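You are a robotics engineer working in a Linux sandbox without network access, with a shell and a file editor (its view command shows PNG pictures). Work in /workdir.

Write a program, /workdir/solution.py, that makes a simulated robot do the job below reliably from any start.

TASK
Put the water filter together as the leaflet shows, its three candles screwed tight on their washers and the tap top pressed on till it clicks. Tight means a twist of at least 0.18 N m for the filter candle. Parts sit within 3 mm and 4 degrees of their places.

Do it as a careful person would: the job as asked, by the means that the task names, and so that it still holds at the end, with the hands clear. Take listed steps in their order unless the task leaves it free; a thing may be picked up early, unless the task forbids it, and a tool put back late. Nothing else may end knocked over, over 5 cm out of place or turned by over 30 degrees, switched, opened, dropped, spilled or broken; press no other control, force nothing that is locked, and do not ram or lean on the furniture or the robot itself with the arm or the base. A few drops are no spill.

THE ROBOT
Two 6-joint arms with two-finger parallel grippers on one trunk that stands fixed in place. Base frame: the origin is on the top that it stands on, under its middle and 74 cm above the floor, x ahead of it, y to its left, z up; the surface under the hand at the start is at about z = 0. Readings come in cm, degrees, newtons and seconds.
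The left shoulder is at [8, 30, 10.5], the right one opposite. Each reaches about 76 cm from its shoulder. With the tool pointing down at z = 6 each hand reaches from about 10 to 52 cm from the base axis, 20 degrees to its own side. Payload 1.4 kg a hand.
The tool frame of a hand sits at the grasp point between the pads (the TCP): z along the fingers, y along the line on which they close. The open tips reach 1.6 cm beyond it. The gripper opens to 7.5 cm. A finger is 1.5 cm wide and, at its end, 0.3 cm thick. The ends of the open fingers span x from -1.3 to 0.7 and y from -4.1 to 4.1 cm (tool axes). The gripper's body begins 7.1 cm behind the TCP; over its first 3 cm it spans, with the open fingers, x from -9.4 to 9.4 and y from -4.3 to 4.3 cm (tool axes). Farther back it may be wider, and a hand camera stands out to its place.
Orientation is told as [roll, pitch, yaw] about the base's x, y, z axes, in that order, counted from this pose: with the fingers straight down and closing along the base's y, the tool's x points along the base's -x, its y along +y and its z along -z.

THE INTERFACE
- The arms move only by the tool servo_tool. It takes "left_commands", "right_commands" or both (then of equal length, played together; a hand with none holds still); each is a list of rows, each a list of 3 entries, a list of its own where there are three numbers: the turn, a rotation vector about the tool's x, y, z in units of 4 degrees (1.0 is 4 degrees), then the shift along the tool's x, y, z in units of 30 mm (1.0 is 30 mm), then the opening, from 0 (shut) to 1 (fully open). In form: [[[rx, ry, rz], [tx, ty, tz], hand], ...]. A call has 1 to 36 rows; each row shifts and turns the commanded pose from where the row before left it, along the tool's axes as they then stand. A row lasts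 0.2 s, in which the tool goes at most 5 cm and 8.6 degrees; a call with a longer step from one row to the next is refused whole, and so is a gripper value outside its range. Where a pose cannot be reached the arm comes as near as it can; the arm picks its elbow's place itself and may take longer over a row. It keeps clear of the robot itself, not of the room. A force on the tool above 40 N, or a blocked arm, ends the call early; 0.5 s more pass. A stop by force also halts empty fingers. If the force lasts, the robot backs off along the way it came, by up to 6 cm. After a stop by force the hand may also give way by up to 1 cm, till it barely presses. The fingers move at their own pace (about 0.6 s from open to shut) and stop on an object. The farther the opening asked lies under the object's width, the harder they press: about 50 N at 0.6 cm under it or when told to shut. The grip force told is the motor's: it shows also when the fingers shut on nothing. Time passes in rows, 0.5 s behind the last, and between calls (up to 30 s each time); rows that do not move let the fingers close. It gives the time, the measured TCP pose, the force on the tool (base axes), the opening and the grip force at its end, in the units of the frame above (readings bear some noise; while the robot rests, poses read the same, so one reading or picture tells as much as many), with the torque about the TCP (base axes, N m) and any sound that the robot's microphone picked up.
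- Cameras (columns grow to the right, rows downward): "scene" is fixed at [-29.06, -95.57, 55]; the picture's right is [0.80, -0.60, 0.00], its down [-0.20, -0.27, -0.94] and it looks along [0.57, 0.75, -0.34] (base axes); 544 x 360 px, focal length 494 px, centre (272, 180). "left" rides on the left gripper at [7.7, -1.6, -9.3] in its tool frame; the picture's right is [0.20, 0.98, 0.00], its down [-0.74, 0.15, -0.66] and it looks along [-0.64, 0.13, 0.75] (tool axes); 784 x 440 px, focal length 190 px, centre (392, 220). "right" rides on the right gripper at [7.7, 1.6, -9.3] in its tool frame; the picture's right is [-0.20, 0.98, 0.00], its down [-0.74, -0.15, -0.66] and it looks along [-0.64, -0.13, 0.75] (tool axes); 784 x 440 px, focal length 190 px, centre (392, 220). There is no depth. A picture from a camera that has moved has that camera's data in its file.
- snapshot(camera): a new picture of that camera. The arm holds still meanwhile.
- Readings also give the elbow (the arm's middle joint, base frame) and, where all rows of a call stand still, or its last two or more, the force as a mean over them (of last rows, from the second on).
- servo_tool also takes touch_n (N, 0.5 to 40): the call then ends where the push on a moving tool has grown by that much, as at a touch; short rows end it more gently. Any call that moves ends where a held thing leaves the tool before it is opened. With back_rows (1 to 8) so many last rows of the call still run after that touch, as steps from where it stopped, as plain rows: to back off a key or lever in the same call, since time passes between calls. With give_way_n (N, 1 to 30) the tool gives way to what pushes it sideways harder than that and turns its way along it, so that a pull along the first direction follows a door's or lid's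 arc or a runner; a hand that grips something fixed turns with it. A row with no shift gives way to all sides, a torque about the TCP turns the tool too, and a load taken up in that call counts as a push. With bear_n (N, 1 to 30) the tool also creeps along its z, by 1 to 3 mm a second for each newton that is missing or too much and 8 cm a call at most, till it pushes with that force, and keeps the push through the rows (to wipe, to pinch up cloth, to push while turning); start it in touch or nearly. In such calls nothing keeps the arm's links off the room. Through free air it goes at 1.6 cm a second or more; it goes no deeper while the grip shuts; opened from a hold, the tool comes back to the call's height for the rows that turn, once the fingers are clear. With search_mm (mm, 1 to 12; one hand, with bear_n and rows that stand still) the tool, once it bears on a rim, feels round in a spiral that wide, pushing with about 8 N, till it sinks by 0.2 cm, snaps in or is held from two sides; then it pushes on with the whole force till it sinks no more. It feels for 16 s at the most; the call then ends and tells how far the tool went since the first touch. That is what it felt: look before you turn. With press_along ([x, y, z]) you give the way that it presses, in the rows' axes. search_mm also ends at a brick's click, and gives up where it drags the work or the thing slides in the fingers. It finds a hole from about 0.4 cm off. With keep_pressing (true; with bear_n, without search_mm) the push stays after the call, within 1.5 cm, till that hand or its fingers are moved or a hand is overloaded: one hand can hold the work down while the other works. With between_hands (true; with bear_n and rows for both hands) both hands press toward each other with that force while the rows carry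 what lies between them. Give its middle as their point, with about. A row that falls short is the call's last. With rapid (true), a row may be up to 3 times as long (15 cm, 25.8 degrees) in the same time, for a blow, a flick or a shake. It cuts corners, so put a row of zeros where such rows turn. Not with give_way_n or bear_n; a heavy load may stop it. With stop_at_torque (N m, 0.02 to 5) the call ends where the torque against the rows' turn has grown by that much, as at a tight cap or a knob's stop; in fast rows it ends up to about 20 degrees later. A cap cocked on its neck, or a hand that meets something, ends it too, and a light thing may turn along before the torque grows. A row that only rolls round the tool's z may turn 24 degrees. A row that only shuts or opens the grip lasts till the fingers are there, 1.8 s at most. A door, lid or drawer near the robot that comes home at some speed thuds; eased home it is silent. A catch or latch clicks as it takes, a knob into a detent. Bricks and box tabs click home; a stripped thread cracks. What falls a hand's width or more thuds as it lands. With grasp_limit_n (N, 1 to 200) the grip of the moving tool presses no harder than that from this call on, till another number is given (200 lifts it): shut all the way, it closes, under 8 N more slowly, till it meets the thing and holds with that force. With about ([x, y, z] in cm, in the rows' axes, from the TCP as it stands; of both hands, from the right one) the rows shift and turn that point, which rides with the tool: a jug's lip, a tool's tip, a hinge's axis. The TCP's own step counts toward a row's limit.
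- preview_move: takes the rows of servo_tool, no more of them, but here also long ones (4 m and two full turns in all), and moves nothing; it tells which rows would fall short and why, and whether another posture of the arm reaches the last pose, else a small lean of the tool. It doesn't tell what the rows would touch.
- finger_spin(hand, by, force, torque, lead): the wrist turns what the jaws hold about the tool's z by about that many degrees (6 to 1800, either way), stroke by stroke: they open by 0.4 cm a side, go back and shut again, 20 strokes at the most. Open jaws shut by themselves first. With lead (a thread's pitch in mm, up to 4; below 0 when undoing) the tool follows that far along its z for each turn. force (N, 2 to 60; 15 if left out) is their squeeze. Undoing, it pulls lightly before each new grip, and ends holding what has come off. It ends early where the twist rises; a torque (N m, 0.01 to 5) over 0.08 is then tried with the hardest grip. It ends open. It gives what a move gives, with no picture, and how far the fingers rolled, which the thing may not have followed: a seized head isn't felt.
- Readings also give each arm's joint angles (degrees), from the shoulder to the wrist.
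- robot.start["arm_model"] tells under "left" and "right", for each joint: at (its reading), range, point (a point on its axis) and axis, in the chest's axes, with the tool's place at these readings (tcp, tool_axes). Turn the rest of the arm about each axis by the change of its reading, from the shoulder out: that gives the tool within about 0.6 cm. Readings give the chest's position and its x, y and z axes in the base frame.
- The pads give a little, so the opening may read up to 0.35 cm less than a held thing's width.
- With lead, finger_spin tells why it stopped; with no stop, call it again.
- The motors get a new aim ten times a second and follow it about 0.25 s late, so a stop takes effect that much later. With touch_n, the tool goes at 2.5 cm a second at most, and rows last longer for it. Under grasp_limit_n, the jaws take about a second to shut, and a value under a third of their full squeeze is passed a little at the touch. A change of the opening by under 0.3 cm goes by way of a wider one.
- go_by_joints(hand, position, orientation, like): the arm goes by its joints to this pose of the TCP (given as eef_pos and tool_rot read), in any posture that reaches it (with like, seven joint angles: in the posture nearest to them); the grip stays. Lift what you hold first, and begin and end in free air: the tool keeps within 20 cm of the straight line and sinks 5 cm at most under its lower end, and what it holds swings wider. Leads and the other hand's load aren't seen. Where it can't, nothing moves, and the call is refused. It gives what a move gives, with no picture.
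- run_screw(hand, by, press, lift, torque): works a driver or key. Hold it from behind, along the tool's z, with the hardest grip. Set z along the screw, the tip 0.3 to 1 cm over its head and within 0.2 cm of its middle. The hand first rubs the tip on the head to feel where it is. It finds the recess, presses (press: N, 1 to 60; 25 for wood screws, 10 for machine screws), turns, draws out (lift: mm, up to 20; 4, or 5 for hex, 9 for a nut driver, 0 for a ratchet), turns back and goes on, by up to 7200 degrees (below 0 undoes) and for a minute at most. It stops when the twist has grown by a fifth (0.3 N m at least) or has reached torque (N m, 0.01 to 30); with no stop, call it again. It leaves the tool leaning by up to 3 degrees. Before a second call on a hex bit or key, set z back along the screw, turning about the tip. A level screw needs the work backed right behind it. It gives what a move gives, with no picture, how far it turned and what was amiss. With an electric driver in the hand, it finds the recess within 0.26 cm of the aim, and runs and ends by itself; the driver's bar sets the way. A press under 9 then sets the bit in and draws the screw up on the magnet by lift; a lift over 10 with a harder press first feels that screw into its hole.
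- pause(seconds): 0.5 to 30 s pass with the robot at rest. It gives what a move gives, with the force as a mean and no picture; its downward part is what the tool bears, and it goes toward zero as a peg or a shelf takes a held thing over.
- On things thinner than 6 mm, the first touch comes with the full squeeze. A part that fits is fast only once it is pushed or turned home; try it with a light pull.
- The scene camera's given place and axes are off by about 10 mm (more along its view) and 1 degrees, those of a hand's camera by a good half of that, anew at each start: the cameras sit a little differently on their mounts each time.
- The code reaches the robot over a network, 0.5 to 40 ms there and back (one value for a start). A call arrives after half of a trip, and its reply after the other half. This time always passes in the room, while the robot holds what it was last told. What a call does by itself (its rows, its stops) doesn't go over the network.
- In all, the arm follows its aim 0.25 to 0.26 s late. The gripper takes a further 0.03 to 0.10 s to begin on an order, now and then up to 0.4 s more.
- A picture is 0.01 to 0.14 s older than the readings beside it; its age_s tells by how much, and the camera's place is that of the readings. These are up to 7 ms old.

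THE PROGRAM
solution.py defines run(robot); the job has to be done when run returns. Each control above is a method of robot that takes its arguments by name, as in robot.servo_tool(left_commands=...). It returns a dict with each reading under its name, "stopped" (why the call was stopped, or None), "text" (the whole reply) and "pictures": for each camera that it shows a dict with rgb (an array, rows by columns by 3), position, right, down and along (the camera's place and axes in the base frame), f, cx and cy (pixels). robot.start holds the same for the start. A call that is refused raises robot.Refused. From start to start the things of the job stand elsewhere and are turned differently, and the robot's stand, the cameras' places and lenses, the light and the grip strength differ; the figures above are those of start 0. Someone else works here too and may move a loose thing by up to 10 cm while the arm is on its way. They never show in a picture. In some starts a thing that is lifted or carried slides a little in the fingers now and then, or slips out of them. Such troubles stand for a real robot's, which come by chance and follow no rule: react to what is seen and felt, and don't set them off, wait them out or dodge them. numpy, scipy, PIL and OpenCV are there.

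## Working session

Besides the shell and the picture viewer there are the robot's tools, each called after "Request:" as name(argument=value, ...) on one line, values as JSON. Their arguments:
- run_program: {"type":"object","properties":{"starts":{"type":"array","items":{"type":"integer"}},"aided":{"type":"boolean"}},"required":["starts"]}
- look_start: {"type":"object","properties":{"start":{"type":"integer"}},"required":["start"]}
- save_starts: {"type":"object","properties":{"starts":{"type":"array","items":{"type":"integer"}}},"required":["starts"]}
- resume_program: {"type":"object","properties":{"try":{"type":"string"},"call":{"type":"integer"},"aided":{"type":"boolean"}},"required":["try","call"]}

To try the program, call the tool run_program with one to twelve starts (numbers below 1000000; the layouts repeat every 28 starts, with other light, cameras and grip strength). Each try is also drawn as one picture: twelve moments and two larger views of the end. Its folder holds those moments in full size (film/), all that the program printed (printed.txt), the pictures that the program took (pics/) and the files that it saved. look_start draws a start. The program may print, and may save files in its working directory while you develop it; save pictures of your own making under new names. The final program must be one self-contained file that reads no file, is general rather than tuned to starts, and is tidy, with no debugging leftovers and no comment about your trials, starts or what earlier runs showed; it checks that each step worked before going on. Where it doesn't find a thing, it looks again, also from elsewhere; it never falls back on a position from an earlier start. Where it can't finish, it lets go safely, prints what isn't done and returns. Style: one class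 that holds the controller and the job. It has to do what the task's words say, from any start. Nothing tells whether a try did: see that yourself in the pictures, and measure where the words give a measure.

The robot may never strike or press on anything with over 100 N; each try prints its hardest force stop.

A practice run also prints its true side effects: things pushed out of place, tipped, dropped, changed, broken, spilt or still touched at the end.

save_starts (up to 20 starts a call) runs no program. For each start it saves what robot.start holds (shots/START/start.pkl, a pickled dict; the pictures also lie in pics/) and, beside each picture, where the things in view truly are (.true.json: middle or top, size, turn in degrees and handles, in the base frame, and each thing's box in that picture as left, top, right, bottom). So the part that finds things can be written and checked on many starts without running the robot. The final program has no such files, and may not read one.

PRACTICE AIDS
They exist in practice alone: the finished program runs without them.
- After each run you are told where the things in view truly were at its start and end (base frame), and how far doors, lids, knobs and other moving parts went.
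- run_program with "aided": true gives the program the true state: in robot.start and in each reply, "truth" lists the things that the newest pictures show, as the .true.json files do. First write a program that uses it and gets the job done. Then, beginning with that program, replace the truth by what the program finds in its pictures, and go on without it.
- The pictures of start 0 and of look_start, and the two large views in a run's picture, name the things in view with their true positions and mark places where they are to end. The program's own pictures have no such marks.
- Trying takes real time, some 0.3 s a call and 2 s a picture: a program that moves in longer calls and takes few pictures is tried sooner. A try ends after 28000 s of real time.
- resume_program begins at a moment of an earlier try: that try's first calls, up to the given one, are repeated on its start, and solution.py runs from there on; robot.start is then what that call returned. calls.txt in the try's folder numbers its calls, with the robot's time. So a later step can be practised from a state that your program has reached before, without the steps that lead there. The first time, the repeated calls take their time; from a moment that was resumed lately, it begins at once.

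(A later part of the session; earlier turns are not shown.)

```bash
cd /workdir; ls; ls src dev runs | head -120; wc -l src/*; cat build.sh
```

```text
__pycache__
build.sh
dev
pics
runs
shots
solution.py
src
start0
v
dev:
_e.py
aims.py
ba.pkl
ba.py
col.py
ed.py
err.py
err2.py
finger.py
fit0.py
harness.py
k.py
kin.py
layouts.py
layouts2.py
lib.py
lk.py
mounts.pkl
n.sh
ov.py
plans.py
rect.py
s.sh
shapes0.py
sheet.py
sv.py
t1.py
t10.py
t11.py
t12.py
t13.py
t14.py
t15.py
t16.py
t17.py
t2.py
t3.py
t4.py
t5.py
t6.py
t7.py
t8.py
t9.py
tr.py
truejob.py
tw.py
vis0.py
x1.py
x2.py
x3.py
x4.py
x5.py
x6.py
x7.py
x8.py
x9.py
x_lib.py
zoom.py

runs:
002_start1
004_start0
005_start0
006_start0
007_start0
007_start30
007_start59
008_start0
008_start1
008_start17
009_start0
009_start1
009_start17
010_start0
011_start0
012_start0
013_start0
014_start0
015_start0
016_start0
017_start0
018_start0
019_start0
019_start1
019_start2
020_start1
021_start0
021_start1
021_start2
021_start3
021_start4
021_start5
022_start10
022_start11
022_start6
022_start7
022_start8
022_start9
023_start34
023_start35
023_start38
023_start39
023_start40
023_start42
023_start43
023_start45
023_start46
023_start48
023_start49
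023_start50

src:
a_geometry.py
b_parts.py
c_vision.py
d_class.py
e_seeing.py
f_moving.py
g_planning.py
  196 src/a_geometry.py
  114 src/b_parts.py
  265 src/c_vision.py
  125 src/d_class.py
  268 src/e_seeing.py
  288 src/f_moving.py
   99 src/g_planning.py
  163 src/h_handling.py
   72 src/i_screwing.py
   91 src/j_job.py
 1681 total
#!/bin/bash
# build.sh [extra files] : concatenates src into solution.py
cd /workdir; cat src/*.py "$@" > solution.py; python3 -m py_compile solution.py
```

```bash
cd /workdir; cat src/a_geometry.py src/b_parts.py
```

```text
"""Puts a candle water filter together with two arms, in the order of its leaflet.

The hand cameras match the outlines of the parts. One Kalman filter turns these
matches into the poses of the parts and the errors of the arms and cameras.
Lengths are in cm, poses are 4 x 4 matrices, angles are in degrees unless they
belong to a small motion (a shift and a rotation vector in radians).
"""
from types import SimpleNamespace as Record

import cv2
import numpy as np
from numpy.linalg import inv, norm, solve
from scipy.ndimage import distance_transform_edt
from scipy.sparse.csgraph import dijkstra
from scipy.spatial.transform import Rotation

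DEG = np.pi / 180


# ---------------------------------------------------------------- geometry

def turn(axis, degrees):
    """Pose(s) turned about x, y or z (axis 0, 1 or 2)."""
    a, i, j = np.radians(degrees), (axis + 1) % 3, (axis + 2) % 3
    T = np.zeros(np.shape(a) + (4, 4)) + np.eye(4)
    T[..., i, i] = T[..., j, j] = np.cos(a)
    T[..., j, i], T[..., i, j] = np.sin(a), -np.sin(a)
    return T


def shift(x, y, z):
    T = np.zeros(np.broadcast(x, y, z).shape + (4, 4)) + np.eye(4)
    T[..., 0, 3], T[..., 1, 3], T[..., 2, 3] = x, y, z
    return T


def as_pose(motion):
    T = shift(*motion[:3])
    T[:3, :3] = Rotation.from_rotvec(motion[3:]).as_matrix()
    return T


def as_motion(T):
    return np.r_[T[:3, 3], Rotation.from_matrix(T[:3, :3]).as_rotvec()]


def between(start, end, length, degrees):
    """Poses that lead straight from one pose to another, in steps of at most this length and turn."""
    motion = as_motion(inv(start) @ end)
    count = int(max(norm(motion[:3]) / length, norm(motion[3:]) / DEG / degrees)) + 1
    return [start @ as_pose(motion * (k + 1) / count) for k in range(count)]


def adjoint(T):
    """Maps a small motion in the frame T to one in the frame that T is given in."""
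    R = T[:3, :3]
    return np.block([[R, np.cross(T[:3, 3], R.T).T], [np.zeros((3, 3)), R]])


def apply(T, points):
    return np.asarray(points) @ T[..., :3, :3].swapaxes(-1, -2) + (T[:3, 3] if T.ndim == 2 else T[..., None, :3, 3])


def unit(v):
    return v / np.maximum(norm(v, axis=-1, keepdims=True), 1e-9)


def heading(v):
    return np.degrees(np.arctan2(v[..., 1], v[..., 0]))


def lean(T):
    """Angle between a frame's z and the vertical."""
    return np.degrees(np.arccos(np.clip(abs(T[..., 2, 2]), 0, 1)))


def grid(*axes):
    return np.stack(np.meshgrid(*axes, indexing="ij"), -1).reshape(-1, len(axes))


def spread(shifts, degrees):
    """Covariance of a small motion with these deviations."""
    return np.diag(np.r_[np.ones(3) * shifts, np.ones(3) * degrees * DEG] ** 2)


# ---------------------------------------------------------------- the robot

SIDES = {"left": 1, "right": -1}
LINKS = [((0, 0, 0), 2), ((2, 0, 0), 1), ((0, 0, 26.4), 1), ((-6, 0, 24.5), 1), ((0, 0, 7.4), 0), ((0, 0, 0), 2)]
WRIST_TO_TOOL = shift(4.4, 0, 16.63)
JOINT_MIDDLE = np.array([0, 15, 88.5, 0, 0, 0])
JOINT_RANGE = np.array([148, 103, 86.5, 85, 88, 118])
DOWN = np.diag([-1.0, 1, -1, 1])
FULL_GAP = 7.5
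PARKED = {"left": np.array([15.0, -30, 80, 78, 0, 0]), "right": np.array([-40.0, -30, 80, 78, 0, 0])}
OTHER = {"left": "right", "right": "left"}
TABLE = grid(np.arange(-10, 85.0), np.arange(-75, 100.0)).reshape(95, 175, 2)


def shoulder(hand):
    return shift(6, 30 * SIDES[hand], 10.5)


def tool_pose(yaw, tilt):
    """Fingers closing level, heading for yaw and tilted that way from straight down."""
    return turn(2, yaw) @ turn(1, -np.asarray(tilt)) @ DOWN


def link_frames(hand, q):
    """Frames of the six joints and of the tool."""
    T, frames = shoulder(hand), []
    for i, (offset, axis) in enumerate(LINKS):
        T = T @ shift(*offset) @ turn(axis, q[..., i])
        frames.append(T)
    return frames + [T @ WRIST_TO_TOOL]


def joint_angles(hand, T):
    """Elbow-up joint angles for tool pose(s); out of reach, those of the stretched arm."""
    W = inv(shoulder(hand)) @ T @ inv(WRIST_TO_TOOL)
    swing = heading(W[..., :2, 3])
    W = turn(2, -swing) @ W
    pitch = np.arctan2(W[..., 0, 2], W[..., 2, 2]) % (2 * np.pi)
    r, z = W[..., 0, 3] - 2 - 7.4 * np.sin(pitch), W[..., 2, 3] - 7.4 * np.cos(pitch)
    upper, fore = 26.4, np.hypot(6, 24.5)
    bend = np.arccos(np.clip((r * r + z * z - upper ** 2 - fore ** 2) / (2 * upper * fore), -1, 1))
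    raised = np.arctan2(r, z) - np.arctan2(fore * np.sin(bend), upper + fore * np.cos(bend))
    elbow = bend + np.arctan2(6, 24.5)
    return np.degrees(np.stack([swing * DEG, raised, elbow, pitch - raised - elbow,
                                -np.arcsin(W[..., 1, 2]), np.arctan2(W[..., 1, 0], W[..., 1, 1])], -1))


def joint_margin(q):
    """How far an arm is from its joints' ends, from full stretch and from having its wrist over its shoulder."""
    upper, fore, wrist = np.moveaxis(np.cumsum(q[..., 1:4], -1) * DEG, -1, 0)
    radius = 2 + 26.4 * np.sin(upper) + 24.5 * np.sin(fore) - 6 * np.cos(fore) + 7.4 * np.sin(wrist)
    return np.minimum((JOINT_RANGE - abs(q - JOINT_MIDDLE)).min(-1), np.minimum((q[..., 2] - 26) / 3, 2 * radius - 8))


def joint_twists(frames):
    """Small motion of the world frame for each degree that a joint turns."""
    axes = np.stack([T[..., :3, axis] for T, (_, axis) in zip(frames, LINKS)], -2)
    points = np.stack([T[..., :3, 3] for T in frames[:6]], -2)
    return np.concatenate([np.cross(points, axes), axes], -1) * DEG


def joint_error_terms(hand, q, slack):
    """What a joint's error depends on: offset, two terms of its angle, load, backlash, drift."""
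    frames = link_frames(hand, q)
    twists = joint_twists(frames)
    mass_centre = apply(frames[6], [(-4, 0, -13)])
    load = (twists[..., :3] + np.cross(twists[..., 3:], mass_centre))[..., 2] / (15 * DEG)
    a, one = (q - [0, 0, 95, 55, 0, 0]) * DEG, np.ones_like(q)
    return np.stack([one, np.sin(a), np.cos(a) - 1, load, one * slack, one], -2)


JOINT_DRIFT = np.array([0.07, 0.07, 0.08, 0.12, 0.12, 0.15])
JOINT_ERRORS = np.array([[1.5, 1.5, 1.5, 2, 2, 2], [1.0] * 6, [1.0] * 6, [0.3, 0.3, 0.4, 0.7, 0.7, 0.7],
                         [0.08] * 6, JOINT_DRIFT])


def finger_pieces(gap):
    """Corners of the convex pieces that make up the two fingers, in the tool frame."""
    def section(z, thick):
        inner, back = 0.04 * (1.6 - z) - 0.05, -0.51 - 0.886 * (1.6 - z)
        return [(0.7, inner, z), (0.7, thick, z), (back, inner, z), (back, min(thick, 0.26 + 0.1 * (1.6 - z)), z)]
    tip, knee, root = section(1.6, 0.25), section(-0.7, 0.56), section(-4.9, 2.23)
    return np.array([(np.array(piece) + [0, gap / 2, 0]) * [1, side, 1]
                     for side in (-1, 1) for piece in (tip + knee, knee + root)])


def beads(start, end, count):
    """Spheres (x, y, z, radius) along a line."""
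    return np.linspace(start, end, count)


def hand_spheres(hand, gap):
    """Spheres that fill the fingers, the gripper's body and the camera, in the tool frame."""
    finger = np.vstack([beads((0.55, 0.12, 1.45, 0.16), (0.4, 0.33, -0.7, 0.3), 5),
                        beads((0.1, 0.7, -1.8, 0.6), (-0.4, 1.3, -5.2, 1.1), 4),
                        beads((-0.4, 0.12, 1.45, 0.16), (-5.1, 0.5, -4.0, 0.4), 8),
                        beads((-6.0, 0.8, -5.0, 0.8), (-8.6, 0.8, -6.2, 0.9), 3),
                        beads((-1.2, 0.5, -1.5, 0.5), (-3.2, 1.1, -5.2, 1.1), 3)]) + [0, gap / 2, 0, 0]
    body = np.c_[grid([-7.7, -4.4, -1], [-2.9, 0, 2.9], [-8.3]), np.full(9, 2.0)]
    y = -1.6 * SIDES[hand]
    return np.vstack([finger, finger * [1, -1, 1, 1], body, beads((2, y, -10.5, 0.7), (6.5, y, -10.4, 0.7), 4),
                      [(8.4, y, -10.2, 1.8)], beads((-4.4, 0, -12, 3.3), (-4.4, 0, -17, 3.6), 2)])


# Spheres that fill the arm's links, by the number of the joint that carries them.
LINK_SPHERES = {0: np.array([(0, 0, -6, 6), (1, 0, 0, 5.5)]),
                1: beads((0, 0, 5, 4.5), (0, 0, 26.4, 4.8), 6),
                2: np.vstack([[(-4, 0, 2, 4.5)], beads((-6, 0, 6, 3.2), (-6, 0, 24.5, 3.8), 6)]),
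                3: np.array([(-4, 0, 2.5, 3.2), (-7.5, 0, 7.4, 3.5), (-4, 0, 7.4, 3.5)])}
# The room's fixed neighbour of the arms: the camera pole between them.
POLE_SPHERES = beads((0, 0, 2, 4), (-6, 0, 50, 3), 12)


# ---------------------------------------------------------------- the parts

WOOD, WALL, WHITE, BLUE, RED, BLACK, GREY, CREAM, SHADE, VAGUE, CLEAR = range(11)
COLOURS = np.array([(135, 105, 80), (125, 126, 118), (185, 183, 177), (50, 85, 150), (170, 40, 35), (35, 35, 37),
                    (85, 85, 88), (175, 165, 143), (105, 105, 103), [np.nan] * 3, (24, 71, 200)])
TRANSMISSION = np.array([0.66, 0.79, 0.88])


def lathe(profile, at=(0, 0, 0), axis=(0, 0, 1)):
    """Cone bands (origin, axis, r0, z0, r1, z1, colour) through points (r, z[, colour from here on])."""
    bands, colour = [], None
    for a, b in zip(profile, profile[1:]):
        colour = a[2] if len(a) > 2 else colour
        bands.append([*at, *axis, *a[:2], *b[:2], colour])
    return np.array(bands, float)


def three(radius):
    return [turn(2, a)[:3, 0] * radius for a in (0, 120, 240)]


TAP, PINS, STUDS = (-12.23, 0, 0), three(9.31), three(-4.2)
SHAPES = {
    "base": np.vstack([
        lathe([(0, 0, WHITE), (8.55, 0), (7.96, 4.95), (0, 4.95)]),
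        lathe([(7.96, 4.95, CLEAR), (7.96, 15.93)]),
        lathe([(0, 4.13, WHITE), (.48, 4.13), (.66, 5.55), (.91, 5.55), (1.11, 5.85), (1.11, 6.77), (1.36, 6.77),
               (1.36, 7.07), (1.11, 7.07), (1.11, 7.97), (1.01, 8.07), (.73, 8.07, SHADE), (.68, 6.3), (0, 6.3)], TAP),
        lathe([(1.26, 8, WHITE), (1.26, 8.3), (.64, 8.3), (.64, 11.1)], (0, 0, 6.1), (-1, 0, 0)),
        *[lathe([(.28, 15.94, BLUE), (.28, 17.1), (.1, 17.35), (0, 17.35)], p) for p in PINS],
        *[lathe([(0, 15.2, VAGUE), (1.45, 15.2), (1.45, 15.94), (.8, 15.94, WHITE), (0, 15.94)], p * .98) for p in PINS]]),
    "deck": np.vstack([
        lathe([(0, 0, WHITE), (7.6, 0), (7.6, .65), (8.39, .65), (8.39, 2.07), (8.14, 2.07), (8.14, 1.1),
               (.69, 1.1), (.69, 4.04), (.59, 4.14), (0, 4.14)]),
        *[lathe([(.81, 1.1, GREY), (.81, 2.58), (.59, 2.83), (0, 2.83)], p) for p in STUDS],
        *[lathe([(.4, .76, WHITE), (.85, .76), (.85, 1.14), (.4, 1.14), (.4, .76)], p) for p in PINS]]),
    "lid": lathe([(3.62, .6, BLUE), (7.5, .6), (7.5, 0), (7.6, 0), (7.6, .6), (8.16, .6), (8.16, .89), (4, 1.3),
                  (4, 2.57), (3.62, 2.57), (3.62, .6)]),
    "cap": lathe([(0, 0, BLUE), (2.8, 0), (2.8, .7), (4.09, .7), (4.09, .9), (1.06, 1.1), (1.06, 2.73),
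                  (.91, 2.88), (0, 2.88)]),
    "candle": lathe([(0, 0, BLUE), (2.26, 0), (2.36, .1), (2.36, 1.17, CREAM), (2.29, 1.22), (2.29, 6.14),
                     (1.99, 6.75), (1.37, 6.75, BLUE), (1.37, 8.14), (1.17, 8.34), (0, 8.34)]),
    "strainer": lathe([(0, 0, WHITE), (3.3, 0), (3.3, 1.73), (3.99, 1.73), (3.99, 2.72), (3.15, 2.72, SHADE),
                       (3.15, .46), (0, .46)]),
    "tap top": lathe([(0, 0, BLUE), (1.44, 0), (1.49, .05), (1.49, 2.46), (1.34, 2.61), (.75, 2.61), (.75, 3),
                      (.6, 3.15), (0, 3.15)]),
    "washer": lathe([(.89, 0, BLACK), (1.8, 0), (1.8, .7), (.89, .7), (.89, 0)]),
    "seal": lathe([(0, 0, RED), (.49, 0), (.64, .15), (.64, 2.41), (.54, 2.51), (0, 2.51)]),
    "tank": lathe([(7.89, 0, CLEAR), (7.89, 11.15)]),
}
COUNTS = {kind: 3 if kind in ("washer", "candle") else 1 for kind in SHAPES}
# The angle after which a part looks the same again, for those that are not simply round.
PERIODS = {"base": 360, "deck": 120}
# A part shows from above as a ring: colour, height, inner and outer radius.
MARKS = {"base": ("pale", 4.95, 0, 8), "deck": ("white", 1.6, 0, 8.4), "lid": ("blue", 1.1, 3.6, 8.2),
         "cap": ("blue", 1, 0, 4.1), "candle": ("blue", 7.6, 0, 1.5), "strainer": ("white", 2.2, 2.5, 4),
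         "tap top": ("blue", 1.5, 0, 1.7), "washer": ("black", .4, .8, 1.8), "seal": ("red", 1.25, 0, .8),
         "tank": ("tinted", 5.6, 0, 8)}
# What the hand must keep clear of, as upright rings: x, y, inner and outer radius, bottom, top.
SOLIDS = {kind: np.array(rings, float) for kind, rings in {
    "base": [(0, 0, -9, 8.5, 0, 5), (0, 0, 7.8, 8.1, 5, 16), (-12.23, 0, -9, 1.3, 4.1, 8.1),
             (-9.5, 0, -9, 1.3, 4.9, 7.3), *[(x, y, -9, 1, 15.2, 17.5) for x, y, _ in PINS]],
    "deck": [(0, 0, -9, 8.4, 0, 1.1), (0, 0, 8.1, 8.4, 1.1, 2.1), (0, 0, -9, .7, 1.1, 4.2),
             *[(x, y, -9, .8, 1.1, 2.85) for x, y, _ in STUDS], *[(x, y, -9, .9, .7, 1.2) for x, y, _ in PINS]],
    "lid": [(0, 0, 3.6, 8.2, 0, 1.2), (0, 0, 3.6, 4, 1.2, 2.7)],
    "cap": [(0, 0, -9, 4.1, 0, 1.1), (0, 0, -9, 1.1, 1.1, 3)],
    "candle": [(0, 0, -9, 2.35, 0, 6.75), (0, 0, -9, 1.4, 6.75, 8.4)],
    "strainer": [(0, 0, -9, 3.3, 0, .5), (0, 0, 3.1, 4, .5, 2.8)],
    "tap top": [(0, 0, -9, 1.5, 0, 3.2)],
    "washer": [(0, 0, -9, 1.8, 0, .8)],
    "seal": [(0, 0, -9, .65, 0, 2.5)],
    "tank": [(0, 0, 7.75, 8, 0, 11.2)],
}.items()}


def part_spheres(kind):
    """Small spheres on the rims of a part that is carried."""
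    circles = [(x, y, outer, z) for x, y, _, outer, bottom, top in SOLIDS[kind] if outer > 0.82 or not x
               for z in np.linspace(bottom, top, 2 + int((top - bottom) / 3))]
    return np.array([(x + (r - 0.1) * np.cos(a), y + (r - 0.1) * np.sin(a), z, 0.1) for x, y, r, z in circles
                     for a in np.linspace(0, 2 * np.pi, 4 + int(3 * r), endpoint=False)])


# How each part is held: the radius of the pinched wall (0: across its middle), the height of the fingertips,
# the width between the fingers, how much wider they come and go, and how far they may lean sideways to get at it.
GRIPS = {kind: Record(radius=radius, low=low, width=width, play=play, roll=roll)
         for kind, (radius, low, width, play, roll) in {
             "seal": (0, 1.6, 1.28, 1.6, 20), "tap top": (0, 1.0, 2.98, 1.6, 14), "deck": (0, 2.2, 1.38, 1.8, 0),
             "washer": (0, .12, 3.6, 1.5, 0), "candle": (0, 7.0, 2.74, 1.6, 6), "tank": (7.89, 9.3, .3, 2.4, 0),
             "lid": (3.81, 1.45, .45, 2.0, 0), "strainer": (3.57, 1.8, .85, 1.8, 0), "cap": (0, 1.3, 2.12, 1.6, 0)}.items()}
# Where each part goes: on which part, at which height, and from how far above that it must be led in.
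SEATS = {kind: Record(on=on, height=height, entry=entry) for kind, (on, height, entry) in {
    "seal": ("base", 6.8, 1.3), "tap top": ("base", 7.1, 2.25), "deck": ("base", 15.3, 1.35),
    "washer": ("deck", 1.1, 1.75), "candle": ("deck", 2.5, .35), "tank": ("deck", 1.1, 1.0),
    "lid": ("tank", 10.55, .6), "strainer": ("lid", .84, 1.75), "cap": ("strainer", 2.02, .7)}.items()}
THREAD_END, PITCH = 1.9, 0.2
STEPS = ["seal", "tap top", "deck", *["washer"] * 3, *["candle"] * 3, "tank", "lid", "strainer", "cap"]
TILTS, YAWS = np.arange(0, 65, 4.0), np.arange(-180, 180, 10.0)


def grip_pose(kind, tilt, side=1, roll=0):
    """The tool in the frame of the part that it holds, heading along that frame's x."""
    grip, a = GRIPS[kind], np.asarray(tilt) * DEG
    pinch = shift(0.4 * (kind == "tank"), side * grip.radius, grip.low + 0.55 * abs(np.sin(a)) + 0.45 * np.cos(a))
    return pinch @ turn(0, roll) @ tool_pose(0, tilt) @ shift(-0.15, 0, -1.15)


def stances(kind, leaning):
    """The sides and rolls with which a part can be held, the plainest first."""
    grip = GRIPS[kind]
    rolls = np.array([0, -0.5, 0.5, -1, 1]) * grip.roll if leaning and grip.roll else [0]
    return grid([1, -1] if grip.radius else [1], rolls)
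```

```bash
cd /workdir; cat src/c_vision.py src/d_class.py
```

```text
# ---------------------------------------------------------------- pictures of the parts

def tone(rgb):
    """Brightness and two hues on a log scale, so that the light cancels out of their differences."""
    log = np.log(rgb + 12.0)
    return np.stack([log.mean(-1) * 0.45, log[..., 2] - log[..., 0], (log[..., 0] - log[..., 1]) * 0.6], -1)


def project(view, points):
    return points[..., :2] / np.maximum(points[..., 2:], 1e-3) * view.focal + view.centre


def rays_through(view, camera, pixels):
    return unit(np.c_[(pixels - view.centre) / view.focal, np.ones(len(pixels))]) @ camera[:3, :3].T


def sample(image, pixels, border=cv2.BORDER_REPLICATE):
    pixels = np.clip(pixels, -9, 9999).astype("f4")
    return cv2.remap(image, pixels[..., 0], pixels[..., 1], cv2.INTER_LINEAR, borderMode=border)


def unhidden(view, pixels):
    """Which pixels lie in the picture and off the robot."""
    return sample(view.free, pixels[None], cv2.BORDER_CONSTANT)[0] > 0.5


def sharpness(way, height):
    """From 0 to 1: how well a camera at this height shows the table that far off."""
    return np.clip((62 - np.hypot(way, height)) / 37, 0, 1) * np.clip(2.7 - way / height, 0, 1)


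def band_normals(bands):
    along = unit(bands[:, 8:10] - bands[:, 6:8])
    return along[:, 1], -along[:, 0]


def band_hits(bands, eye, rays):
    """Both distances at which each ray meets each band, or infinity."""
    o = eye - bands[:, :3]
    oz, dz = (o * bands[:, 3:6]).sum(1), rays @ bands[:, 3:6].T
    A, B, C = 1 - dz * dz, rays @ o.T - dz * oz, (o * o).sum(1) - oz * oz
    nr, nz = band_normals(bands)
    e, g = nr * bands[:, 6] + nz * (bands[:, 7] - oz), nz * dz
    square = nr * nr * (B * B - A * C) + A * e * e + 2 * B * e * g + C * g * g
    root = abs(nr) * np.sqrt(np.maximum(square, 0))
    t = (np.array([-root, root]) - (nr * nr * B + e * g)) / (nr * nr * A - g * g + 1e-15)
    dr, dh = np.sqrt(np.maximum(A * t * t + 2 * B * t + C, 0)) - bands[:, 6], oz + t * dz - bands[:, 7]
    along, length = dh * nr - dr * nz, norm(bands[:, 8:10] - bands[:, 6:8], axis=1)
    hit = (square >= 0) & (t > 0) & (along >= 0) & (along <= length) & (abs(dr * nr + dh * nz) < 1e-3)
    return np.where(hit, t, np.inf)


def bounding_ball(kind):
    rings = SOLIDS[kind]
    half = rings[:, 5].max() / 2
    return np.array([0, 0, half]), np.hypot((norm(rings[:, :2], axis=1) + rings[:, 3]).max(), half) + 0.1


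def render(view, camera, scene, pixels):
    """At each pixel: the colour, the depth, the scene's nearest entry (-1: none) and the clear walls before it."""
    eye, rays = camera[:3, 3], rays_through(view, camera, pixels)
    depth = -eye[2] / np.minimum(rays[:, 2], -1e-3)
    cells = (eye + depth[:, None] * rays)[None, :, 1::-1] - TABLE[0, 0, ::-1]
    paint = np.where((rays[:, 2] < -0.1) & (sample(view.table, cells)[0] > 0.5), WOOD, WALL)
    owner, panes = np.full(len(rays), -1), []
    for number, (kind, T) in enumerate(scene):
        centre, radius = bounding_ball(kind)
        way = apply(T, centre) - eye
        i = np.flatnonzero((way @ way - np.maximum(rays @ way, 0) ** 2) < radius ** 2)
        if not len(i):
            continue
        bands = SHAPES[kind]
        t, clear = band_hits(bands, apply(inv(T), eye), rays[i] @ T[:3, :3]), bands[:, 10] == CLEAR
        if clear.any():
            panes.append((number, i, t[:, :, clear]))
        t = np.where(clear, np.inf, t.min(0))
        nearer = t.min(1) < depth[i]
        i, t = i[nearer], t[nearer]
        depth[i], paint[i], owner[i] = t.min(1), bands[t.argmin(1), 10], number
    layers = np.zeros(len(rays))
    for number, i, t in panes:
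        crossed = (t < depth[i, None]).sum((0, 2))
        layers[i] += crossed
        owner[i[(crossed > 0) & (owner[i] < 0)]] = number
    through = TRANSMISSION ** layers[:, None]
    return through * COLOURS[paint] + (1 - through) * COLOURS[CLEAR], depth, owner, layers


def outline(bands, eye):
    """Points and tangents of the rims and sides that may show as edges from the eye."""
    nr, nz = band_normals(bands)
    joined = np.r_[False, abs(bands[:-1, [0, 1, 2, 8, 9]] - bands[1:, [0, 1, 2, 6, 7]]).sum(1) < 1e-9, False]
    points, tangents = [], []
    for i, band in enumerate(bands):
        origin, axis, (r0, z0, r1, z1) = band[:3], band[3:6], band[6:10]
        ez = (eye - origin) @ axis
        u = eye - origin - ez * axis
        er = norm(u) + 1e-9
        u = u / er
        v = axis[[1, 2, 0]] * u[[2, 0, 1]] - axis[[2, 0, 1]] * u[[1, 2, 0]]
        step, length = 0.02 * np.hypot(er, ez - z0), np.hypot(r1 - r0, z1 - z0)
        cosine = (nr[i] * r0 - nz[i] * (ez - z0)) / (nr[i] * er + 1e-12)
        if length > 0.4 and abs(cosine) < 1 and nr[i] > 0:
            count = int(min(max(length / step, 2), 14))
            s = (np.arange(count)[:, None] + 0.5) / count
            for side in (-1, 1):
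                w = cosine * u + side * np.sqrt(1 - cosine ** 2) * v
                points.append(origin + w * (r0 + s * (r1 - r0)) + axis * (z0 + s * (z1 - z0)))
                tangents.append(np.tile((w * (r1 - r0) + axis * (z1 - z0)) / length, (count, 1)))
        for r, z, shared in [(r0, z0, joined[i])] + [(r1, z1, False)] * (not joined[i + 1]):
            if r < 0.05:
                continue
            count = int(min(max(6.3 * r / step, 12), 64))
            a = (np.arange(count)[:, None] + 0.5) * 2 * np.pi / count
            if shared:
                this, last = (nr[k] * (er * np.cos(a[:, 0]) - r) + nz[k] * (ez - z) > 0 for k in (i, i - 1))
                a = a[(this != last) | (this & (bands[i - 1, 10] != band[10]))]
            points.append(origin + axis * z + r * (np.cos(a) * u + np.sin(a) * v))
            tangents.append(np.cos(a) * v - np.sin(a) * u)
    return np.vstack(points), np.vstack(tangents)


def expected_edges(view, camera, kind, T, others):
    """The part's visible edge points, with their normals and the jumps of tone across them."""
    eye, M = camera[:3, 3], inv(camera) @ T
    points, tangents = outline(SHAPES[kind], apply(inv(T), eye))
    seen = apply(M, points)
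    keep = (seen[:, 2] > 2) & unhidden(view, project(view, seen))
    if keep.sum() < 8:
        return None
    points, seen, pixels = points[keep], seen[keep], project(view, seen[keep])
    normals = unit(project(view, seen + 0.01 * tangents[keep] @ M[:3, :3].T) - pixels) @ [[0, 1], [-1, 0]]
    probes = pixels[:, None] + np.array([-1.5, -0.02, 0.02, 1.5])[:, None] * normals[:, None]
    colour, depth, _, layers = render(view, camera, [(kind, T)] + others, probes.reshape(-1, 2))
    tones = tone(colour).reshape(-1, 4, 3)
    before, size, after = norm(np.diff(tones, axis=1), axis=2).T
    keep = (size > 0.09) & (before + after < 0.4 * size)
    keep &= depth.reshape(-1, 4)[:, 1:3].max(1) > norm(seen, axis=1) - 0.1
    # A clear wall bends the view of what is close behind it.
    keep &= (kind == "tank") | (layers.reshape(-1, 4)[:, 1:3].min(1) == 0) | (norm(seen, axis=1) > 24)
    # Beyond the bare table there may be anything: a window, a leaflet. The picture tells what.
    beyond = (colour == COLOURS[WALL]).all(1).reshape(-1, 4)[:, 1:3] & (kind != "tank")
    beside = sample(view.tone, pixels[:, None] + np.array([[-4], [4]]) * normals[:, None])
    beyond &= norm(beside - tones[:, 1:3], axis=2) > 0.1
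    jumps = np.diff(np.where(beyond[..., None], beside, tones[:, 1:3]), axis=1)[:, 0]
    keep &= ~beyond.any(1) | (norm(jumps, axis=1) > 0.17)
    return Record(points=points[keep], normals=normals[keep], jumps=jumps[keep]) if keep.sum() >= 8 else None


def pixel_motions(view, M, points):
    """Pixels of points in the frame M, and how they move with a small motion of that frame."""
    seen = apply(M, points)
    slopes = (M[:2, :3] - (seen[:, :2] / seen[:, 2:])[:, :, None] * M[2, :3]) * view.focal / seen[:, 2, None, None]
    return project(view, seen), np.concatenate([slopes, np.cross(points[:, None], slopes)], -1)


def edge_strength(view, pixels, normals, jumps, half=1.2):
    """How much of each expected jump the picture shows at each of that edge's trial pixels."""
    step = sample(view.tone, pixels + half * normals[:, None]) - sample(view.tone, pixels - half * normals[:, None])
    size = norm(jumps, axis=1)[:, None]
    along = (step @ jumps[:, :, None])[..., 0] / size
    return (along - 0.35 * np.sqrt(np.maximum(np.einsum("ijk,ijk->ij", step, step) - along ** 2, 0))) / size


def edge_offsets(view, pixels, edges, reach):
    """How far along its normal each edge really lies, and whether it was found."""
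    trials, normals = np.arange(-reach, reach + 0.1, 0.5), edges.normals[:, None]
    strength = edge_strength(view, pixels[:, None] + trials[:, None] * normals, edges.normals, edges.jumps)
    best = (strength * (1 - 0.4 * (trials / reach) ** 2)).argmax(1)
    found = (strength[np.arange(len(best)), best] > 0.2) & (best > 0) & (best < len(trials) - 1)
    offsets, window = trials[best], np.arange(-2, 2.1, 0.5)
    for _ in range(2):
        line = sample(view.rgb, pixels[:, None] + (offsets[:, None] + window)[..., None] * normals)
        rise = (line[:, -2:] - line[:, :2]).sum(1)
        weights = np.maximum((np.diff(line, axis=1) * rise[:, None]).sum(-1), 0) ** 2 + 1e-6
        offsets = offsets + np.clip(weights @ (window[1:] - 0.25) / weights.sum(1), -0.7, 0.7)
    return offsets, found


def coarse_motion(view, M, edges, prior):
    """The small motion, out of those that the prior allows, that best lays the edges on the picture."""
    few = np.linspace(0, len(edges.points) - 1, min(len(edges.points), 64)).astype(int)
    pixels, motions = pixel_motions(view, M, edges.points[few])
    normals, root = edges.normals[few], np.linalg.cholesky(prior + 1e-12 * np.eye(6))
    _, sizes, ways = np.linalg.svd((normals[:, None] @ motions)[:, 0] @ root / np.sqrt(len(few)), full_matrices=False)
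    step = 1.0
    while np.prod(2 * (3 * sizes // step) + 1) > 5000:
        step *= 1.15
    trials = grid(*[np.arange(-(3 * s // step), 3 * s // step + 1) * step / max(s, 1e-6) for s in sizes])
    trials = trials[norm(trials, axis=1) < 3.5]
    moves = trials @ ways @ root.T
    strength = edge_strength(view, pixels[:, None] + (motions @ moves.T).swapaxes(1, 2), normals,
                             edges.jumps[few], 1.2 * step)
    return moves[(np.clip(strength, -0.1, 0.5).mean(0) - 0.004 * (trials ** 2).sum(1)).argmax()], step


def fit_edges(view, M, edges_at, prior):
    """Fits a model, expected at the pose M in the camera, to the picture.

    Gives its small motion, the information that the picture holds on that (matrix and
    vector), the number of edge points and the share of them that agree, and the same two
    for the marks: those points that show how the model is turned about its z.
    """
    edges = edges_at(np.eye(4))
    if edges is None:
        return None
    motion, step = coarse_motion(view, M, edges, prior)
    for reach in (1.5 + 1.5 * round(step), 3, 2):
        if reach > 2 and motion.any():
            edges = edges_at(as_pose(motion))
            if edges is None:
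                return None
        pixels, motions = pixel_motions(view, M @ as_pose(motion), edges.points)
        rows = (edges.normals[:, None] @ motions)[:, 0]
        offsets, found = edge_offsets(view, pixels, edges, reach)
        wanted, blur = offsets + rows @ motion, np.hypot(0.55, 0.025 * norm(rows[:, :3], axis=1))
        for _ in range(4):
            weights = found / (1 + ((wanted - rows @ motion) * 3 / reach) ** 2) / blur ** 2
            matrix, vector = rows.T @ (rows * weights[:, None]), rows.T @ (weights * wanted)
            motion = prior @ solve(np.eye(6) + matrix @ prior, vector)
    agree = found & (abs(wanted - rows @ motion) < 1.6 * blur)
    marks = abs(rows[:, 5]) > 1.5 * norm(rows[:, :3], axis=1)
    return Record(motion=motion, matrix=matrix, vector=vector, count=len(rows), marks=marks.sum(),
                  share=agree.sum() / (len(rows) + found.sum()) * 2,
                  marks_share=agree[marks].sum() / (marks.sum() + found[marks].sum() + 1e-9) * 2)


def best_turn(view, camera, kind, T, others):
    """The turn about its axis with which a part's off-centre features match the picture best."""
    support, fine = {0: 0}, np.arange(-5, 5.0)
    for yaw in range(0, PERIODS[kind], 10):
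        M = inv(camera) @ T @ turn(2, yaw)
        edges = expected_edges(view, camera, kind, camera @ M, others)
        if edges:
            rows = (edges.normals[:, None] @ pixel_motions(view, M, edges.points)[1])[:, 0]
            marks = abs(rows[:, 5]) > 1.5 * norm(rows[:, :3], axis=1)
            if marks.any():
                pixels = project(view, apply(M @ turn(2, fine), edges.points[marks])).swapaxes(0, 1)
                strength = edge_strength(view, pixels, edges.normals[marks], edges.jumps[marks], 2)
                support.update(zip(yaw + fine, (np.clip(strength, -0.1, 0.5) - 0.12).sum(0)))
    return max(support, key=support.get)


def finger_edges(view, mount, gap):
    """The dark outline of the fingers, for the camera at this mount."""
    pieces = finger_pieces(gap)
    corners = project(view, apply(inv(mount), pieces)).astype("f4")
    hulls = [cv2.convexHull(c, returnPoints=False)[:, 0] for c in corners]
    points, normals = [], []
    for piece, corner, hull in zip(pieces, corners, hulls):
        for a, b in zip(hull, np.roll(hull, -1)):
            normal = unit((corner[b] - corner[a])[::-1] * [1, -1])
            normal *= np.sign(normal @ (corner[a] - corner.mean(0)))
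            count = int(norm(corner[b] - corner[a]) / 3) + 1
            for point in piece[a] + (np.arange(count)[:, None] + 0.5) / count * (piece[b] - piece[a]):
                outside = project(view, apply(inv(mount), point)) + normal
                if point[2] > -4.3 and outside[1] < view.centre[1] + 56 and all(
                        cv2.pointPolygonTest(c[h], tuple(outside), False) < 0 for c, h in zip(corners, hulls)):
                    points.append(point)
                    normals.append(normal)
    if len(points) < 8:
        return None
    return Record(points=np.array(points), normals=np.array(normals), jumps=np.tile([0.4, 0, 0], (len(points), 1)))


# ---------------------------------------------------------------- the job

class Setback(Exception):
    """A step did not work out."""


ARM_ERRORS = 48
STATE_SIZE = 2 * (ARM_ERRORS + 6) + 6 * sum(COUNTS.values())


class FilterAssembly:
    """Estimates the scene, moves the arms and does the steps of the leaflet."""

    def __init__(self, robot):
        self.robot, self.reply, self.heard = robot, robot.start, ""
        self.covariance = np.zeros((STATE_SIZE, STATE_SIZE))
        self.arms, self.parts, self.sightings, self.round = {}, [], [], 0
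        for number, hand in enumerate(SIDES):
            at, picture = number * (ARM_ERRORS + 6), robot.start["pictures"][hand]
            read = self.read_pose(hand)
            lens = shift(*picture["position"])
            lens[:3, :3] = Rotation.from_matrix(np.c_[picture["right"], picture["down"], picture["along"]]).as_matrix()
            camera = Record(parent=hand, pose=inv(read) @ lens, at=at + ARM_ERRORS)
            self.arms[hand] = Record(at=at, errors=np.zeros(ARM_ERRORS), camera=camera, aim=read, trim=np.zeros(6),
                                     q=joint_angles(hand, read), slack=np.zeros(6), gap=FULL_GAP, held=None,
                                     refused=np.zeros((0, 6)))
            self.covariance[at:at + 36, at:at + 36] = np.diag(JOINT_ERRORS.ravel() ** 2)
            for block, prior in ((36, spread(0.4, 0.8)), (42, spread(0.3, 1.5)), (ARM_ERRORS, spread(0.45, 0.4))):
                self.loosen(Record(at=at + block), prior)
        self.footprints, self.coverage = np.zeros(TABLE.shape[:2], bool), np.zeros(TABLE.shape[:2])
        self.table = (TABLE[..., 0] < 76).astype("f4")
        self.wall = self.clutter = self.room = self.sought = None
        self.rng = np.random.default_rng(0)

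    # ------------------------------------------------------------ the estimate

    def read_pose(self, hand):
        roll, pitch, yaw = self.reply[hand + "_tool_rot"]
        return shift(*self.reply[hand + "_eef_pos"]) @ turn(2, yaw) @ turn(1, pitch) @ turn(0, roll) @ DOWN

    def true_frames(self, hand, q, slack=0):
        """Where the joints and the tool really are when the joints read q."""
        errors = self.arms[hand].errors
        foot = shoulder(hand) @ as_pose(errors[36:42]) @ inv(shoulder(hand))
        frames = link_frames(hand, q + (joint_error_terms(hand, q, slack) * errors[:36].reshape(6, 6)).sum(-2))
        frames[6] = frames[6] @ as_pose(errors[42:])
        return [foot @ T for T in frames]

    def joints_for(self, hand, T):
        """The joint readings at which the tool really is at T."""
        read = T
        for _ in range(2):
            q = joint_angles(hand, read)
            read = link_frames(hand, q)[6] @ inv(self.true_frames(hand, q)[6]) @ T
        return joint_angles(hand, read)

    def locate(self, node):
        """Pose of a hand, camera or part (None: the room), and its small motion by the state's errors."""
        if node is None:
            return np.eye(4), np.zeros((6, STATE_SIZE))
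        if not isinstance(node, str):
            T, J = self.locate(node.parent)
            T = T @ node.pose
            J[:, node.at:node.at + 6] += adjoint(T)
            return T, J
        arm, J = self.arms[node], np.zeros((6, STATE_SIZE))
        frames = self.true_frames(node, arm.q, arm.slack)
        by_joints = joint_twists(frames).T[:, None] * joint_error_terms(node, arm.q, arm.slack)
        J[:, arm.at:arm.at + ARM_ERRORS] = np.c_[by_joints.reshape(6, 36), adjoint(shoulder(node)), adjoint(frames[6])]
        return frames[6], J

    def pose(self, node):
        return self.locate(node)[0]

    def relative(self, node, origin):
        """Like locate, but seen from another node, with the small motion in the node's own frame."""
        (T, J), (T0, J0) = self.locate(node), self.locate(origin)
        return inv(T0) @ T, adjoint(inv(T)) @ (J - J0)

    def learn(self, J, matrix, vector):
        """Kalman update with information on the small motion J @ errors."""
        PJ = self.covariance @ J.T
        gain = PJ @ inv(np.eye(len(J)) + matrix @ J @ PJ)
        step = gain @ vector
        self.covariance -= gain @ matrix @ PJ.T
        self.covariance = (self.covariance + self.covariance.T) / 2
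        for arm in self.arms.values():
            arm.errors += step[arm.at:arm.at + ARM_ERRORS]
        for node in self.parts + [arm.camera for arm in self.arms.values()]:
            node.pose = node.pose @ as_pose(step[node.at:node.at + 6])

    def loosen(self, node, covariance):
        self.covariance[node.at:node.at + 6, node.at:node.at + 6] += covariance

    def put(self, part, parent, pose, covariance):
        """Forgets what was known of a part's pose and starts from this one."""
        part.parent, part.pose, part.missed = parent, pose, 0
        self.covariance[part.at:part.at + 6], self.covariance[:, part.at:part.at + 6] = 0, 0
        self.loosen(part, covariance)

    def attach(self, part, parent):
        """From now on the part moves with this parent."""
        part.pose, J = self.relative(part, parent)
        A = np.eye(STATE_SIZE)
        A[part.at:part.at + 6] = J
        part.parent, self.covariance = parent, A @ self.covariance @ A.T

    def take_reading(self, reply, hand, path):
        """Follows an arm that was led along these joint angles and has come to rest."""
        self.reply, self.heard, arm = reply, self.heard + (reply.get("heard") or ""), self.arms[hand]
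        q = joint_angles(hand, self.read_pose(hand))
        if abs(q - arm.q).max() > 0.15 or len(path) > 2:
            for change in np.diff([arm.q, *path[:-2], q], axis=0):
                arm.slack = np.clip(arm.slack + change / 0.3, -1, 1)
            kept, drift = 0.9 * np.exp(-abs(q - arm.q).max() / 25), slice(arm.at + 30, arm.at + 36)
            arm.errors[30:36] *= kept
            self.covariance[drift] *= kept
            self.covariance[:, drift] *= kept
            self.covariance[drift, drift] += (1 - kept ** 2) * np.diag(JOINT_DRIFT ** 2)
        arm.q = q

    def all_of(self, kind):
        return [part for part in self.parts if part.kind == kind]
```

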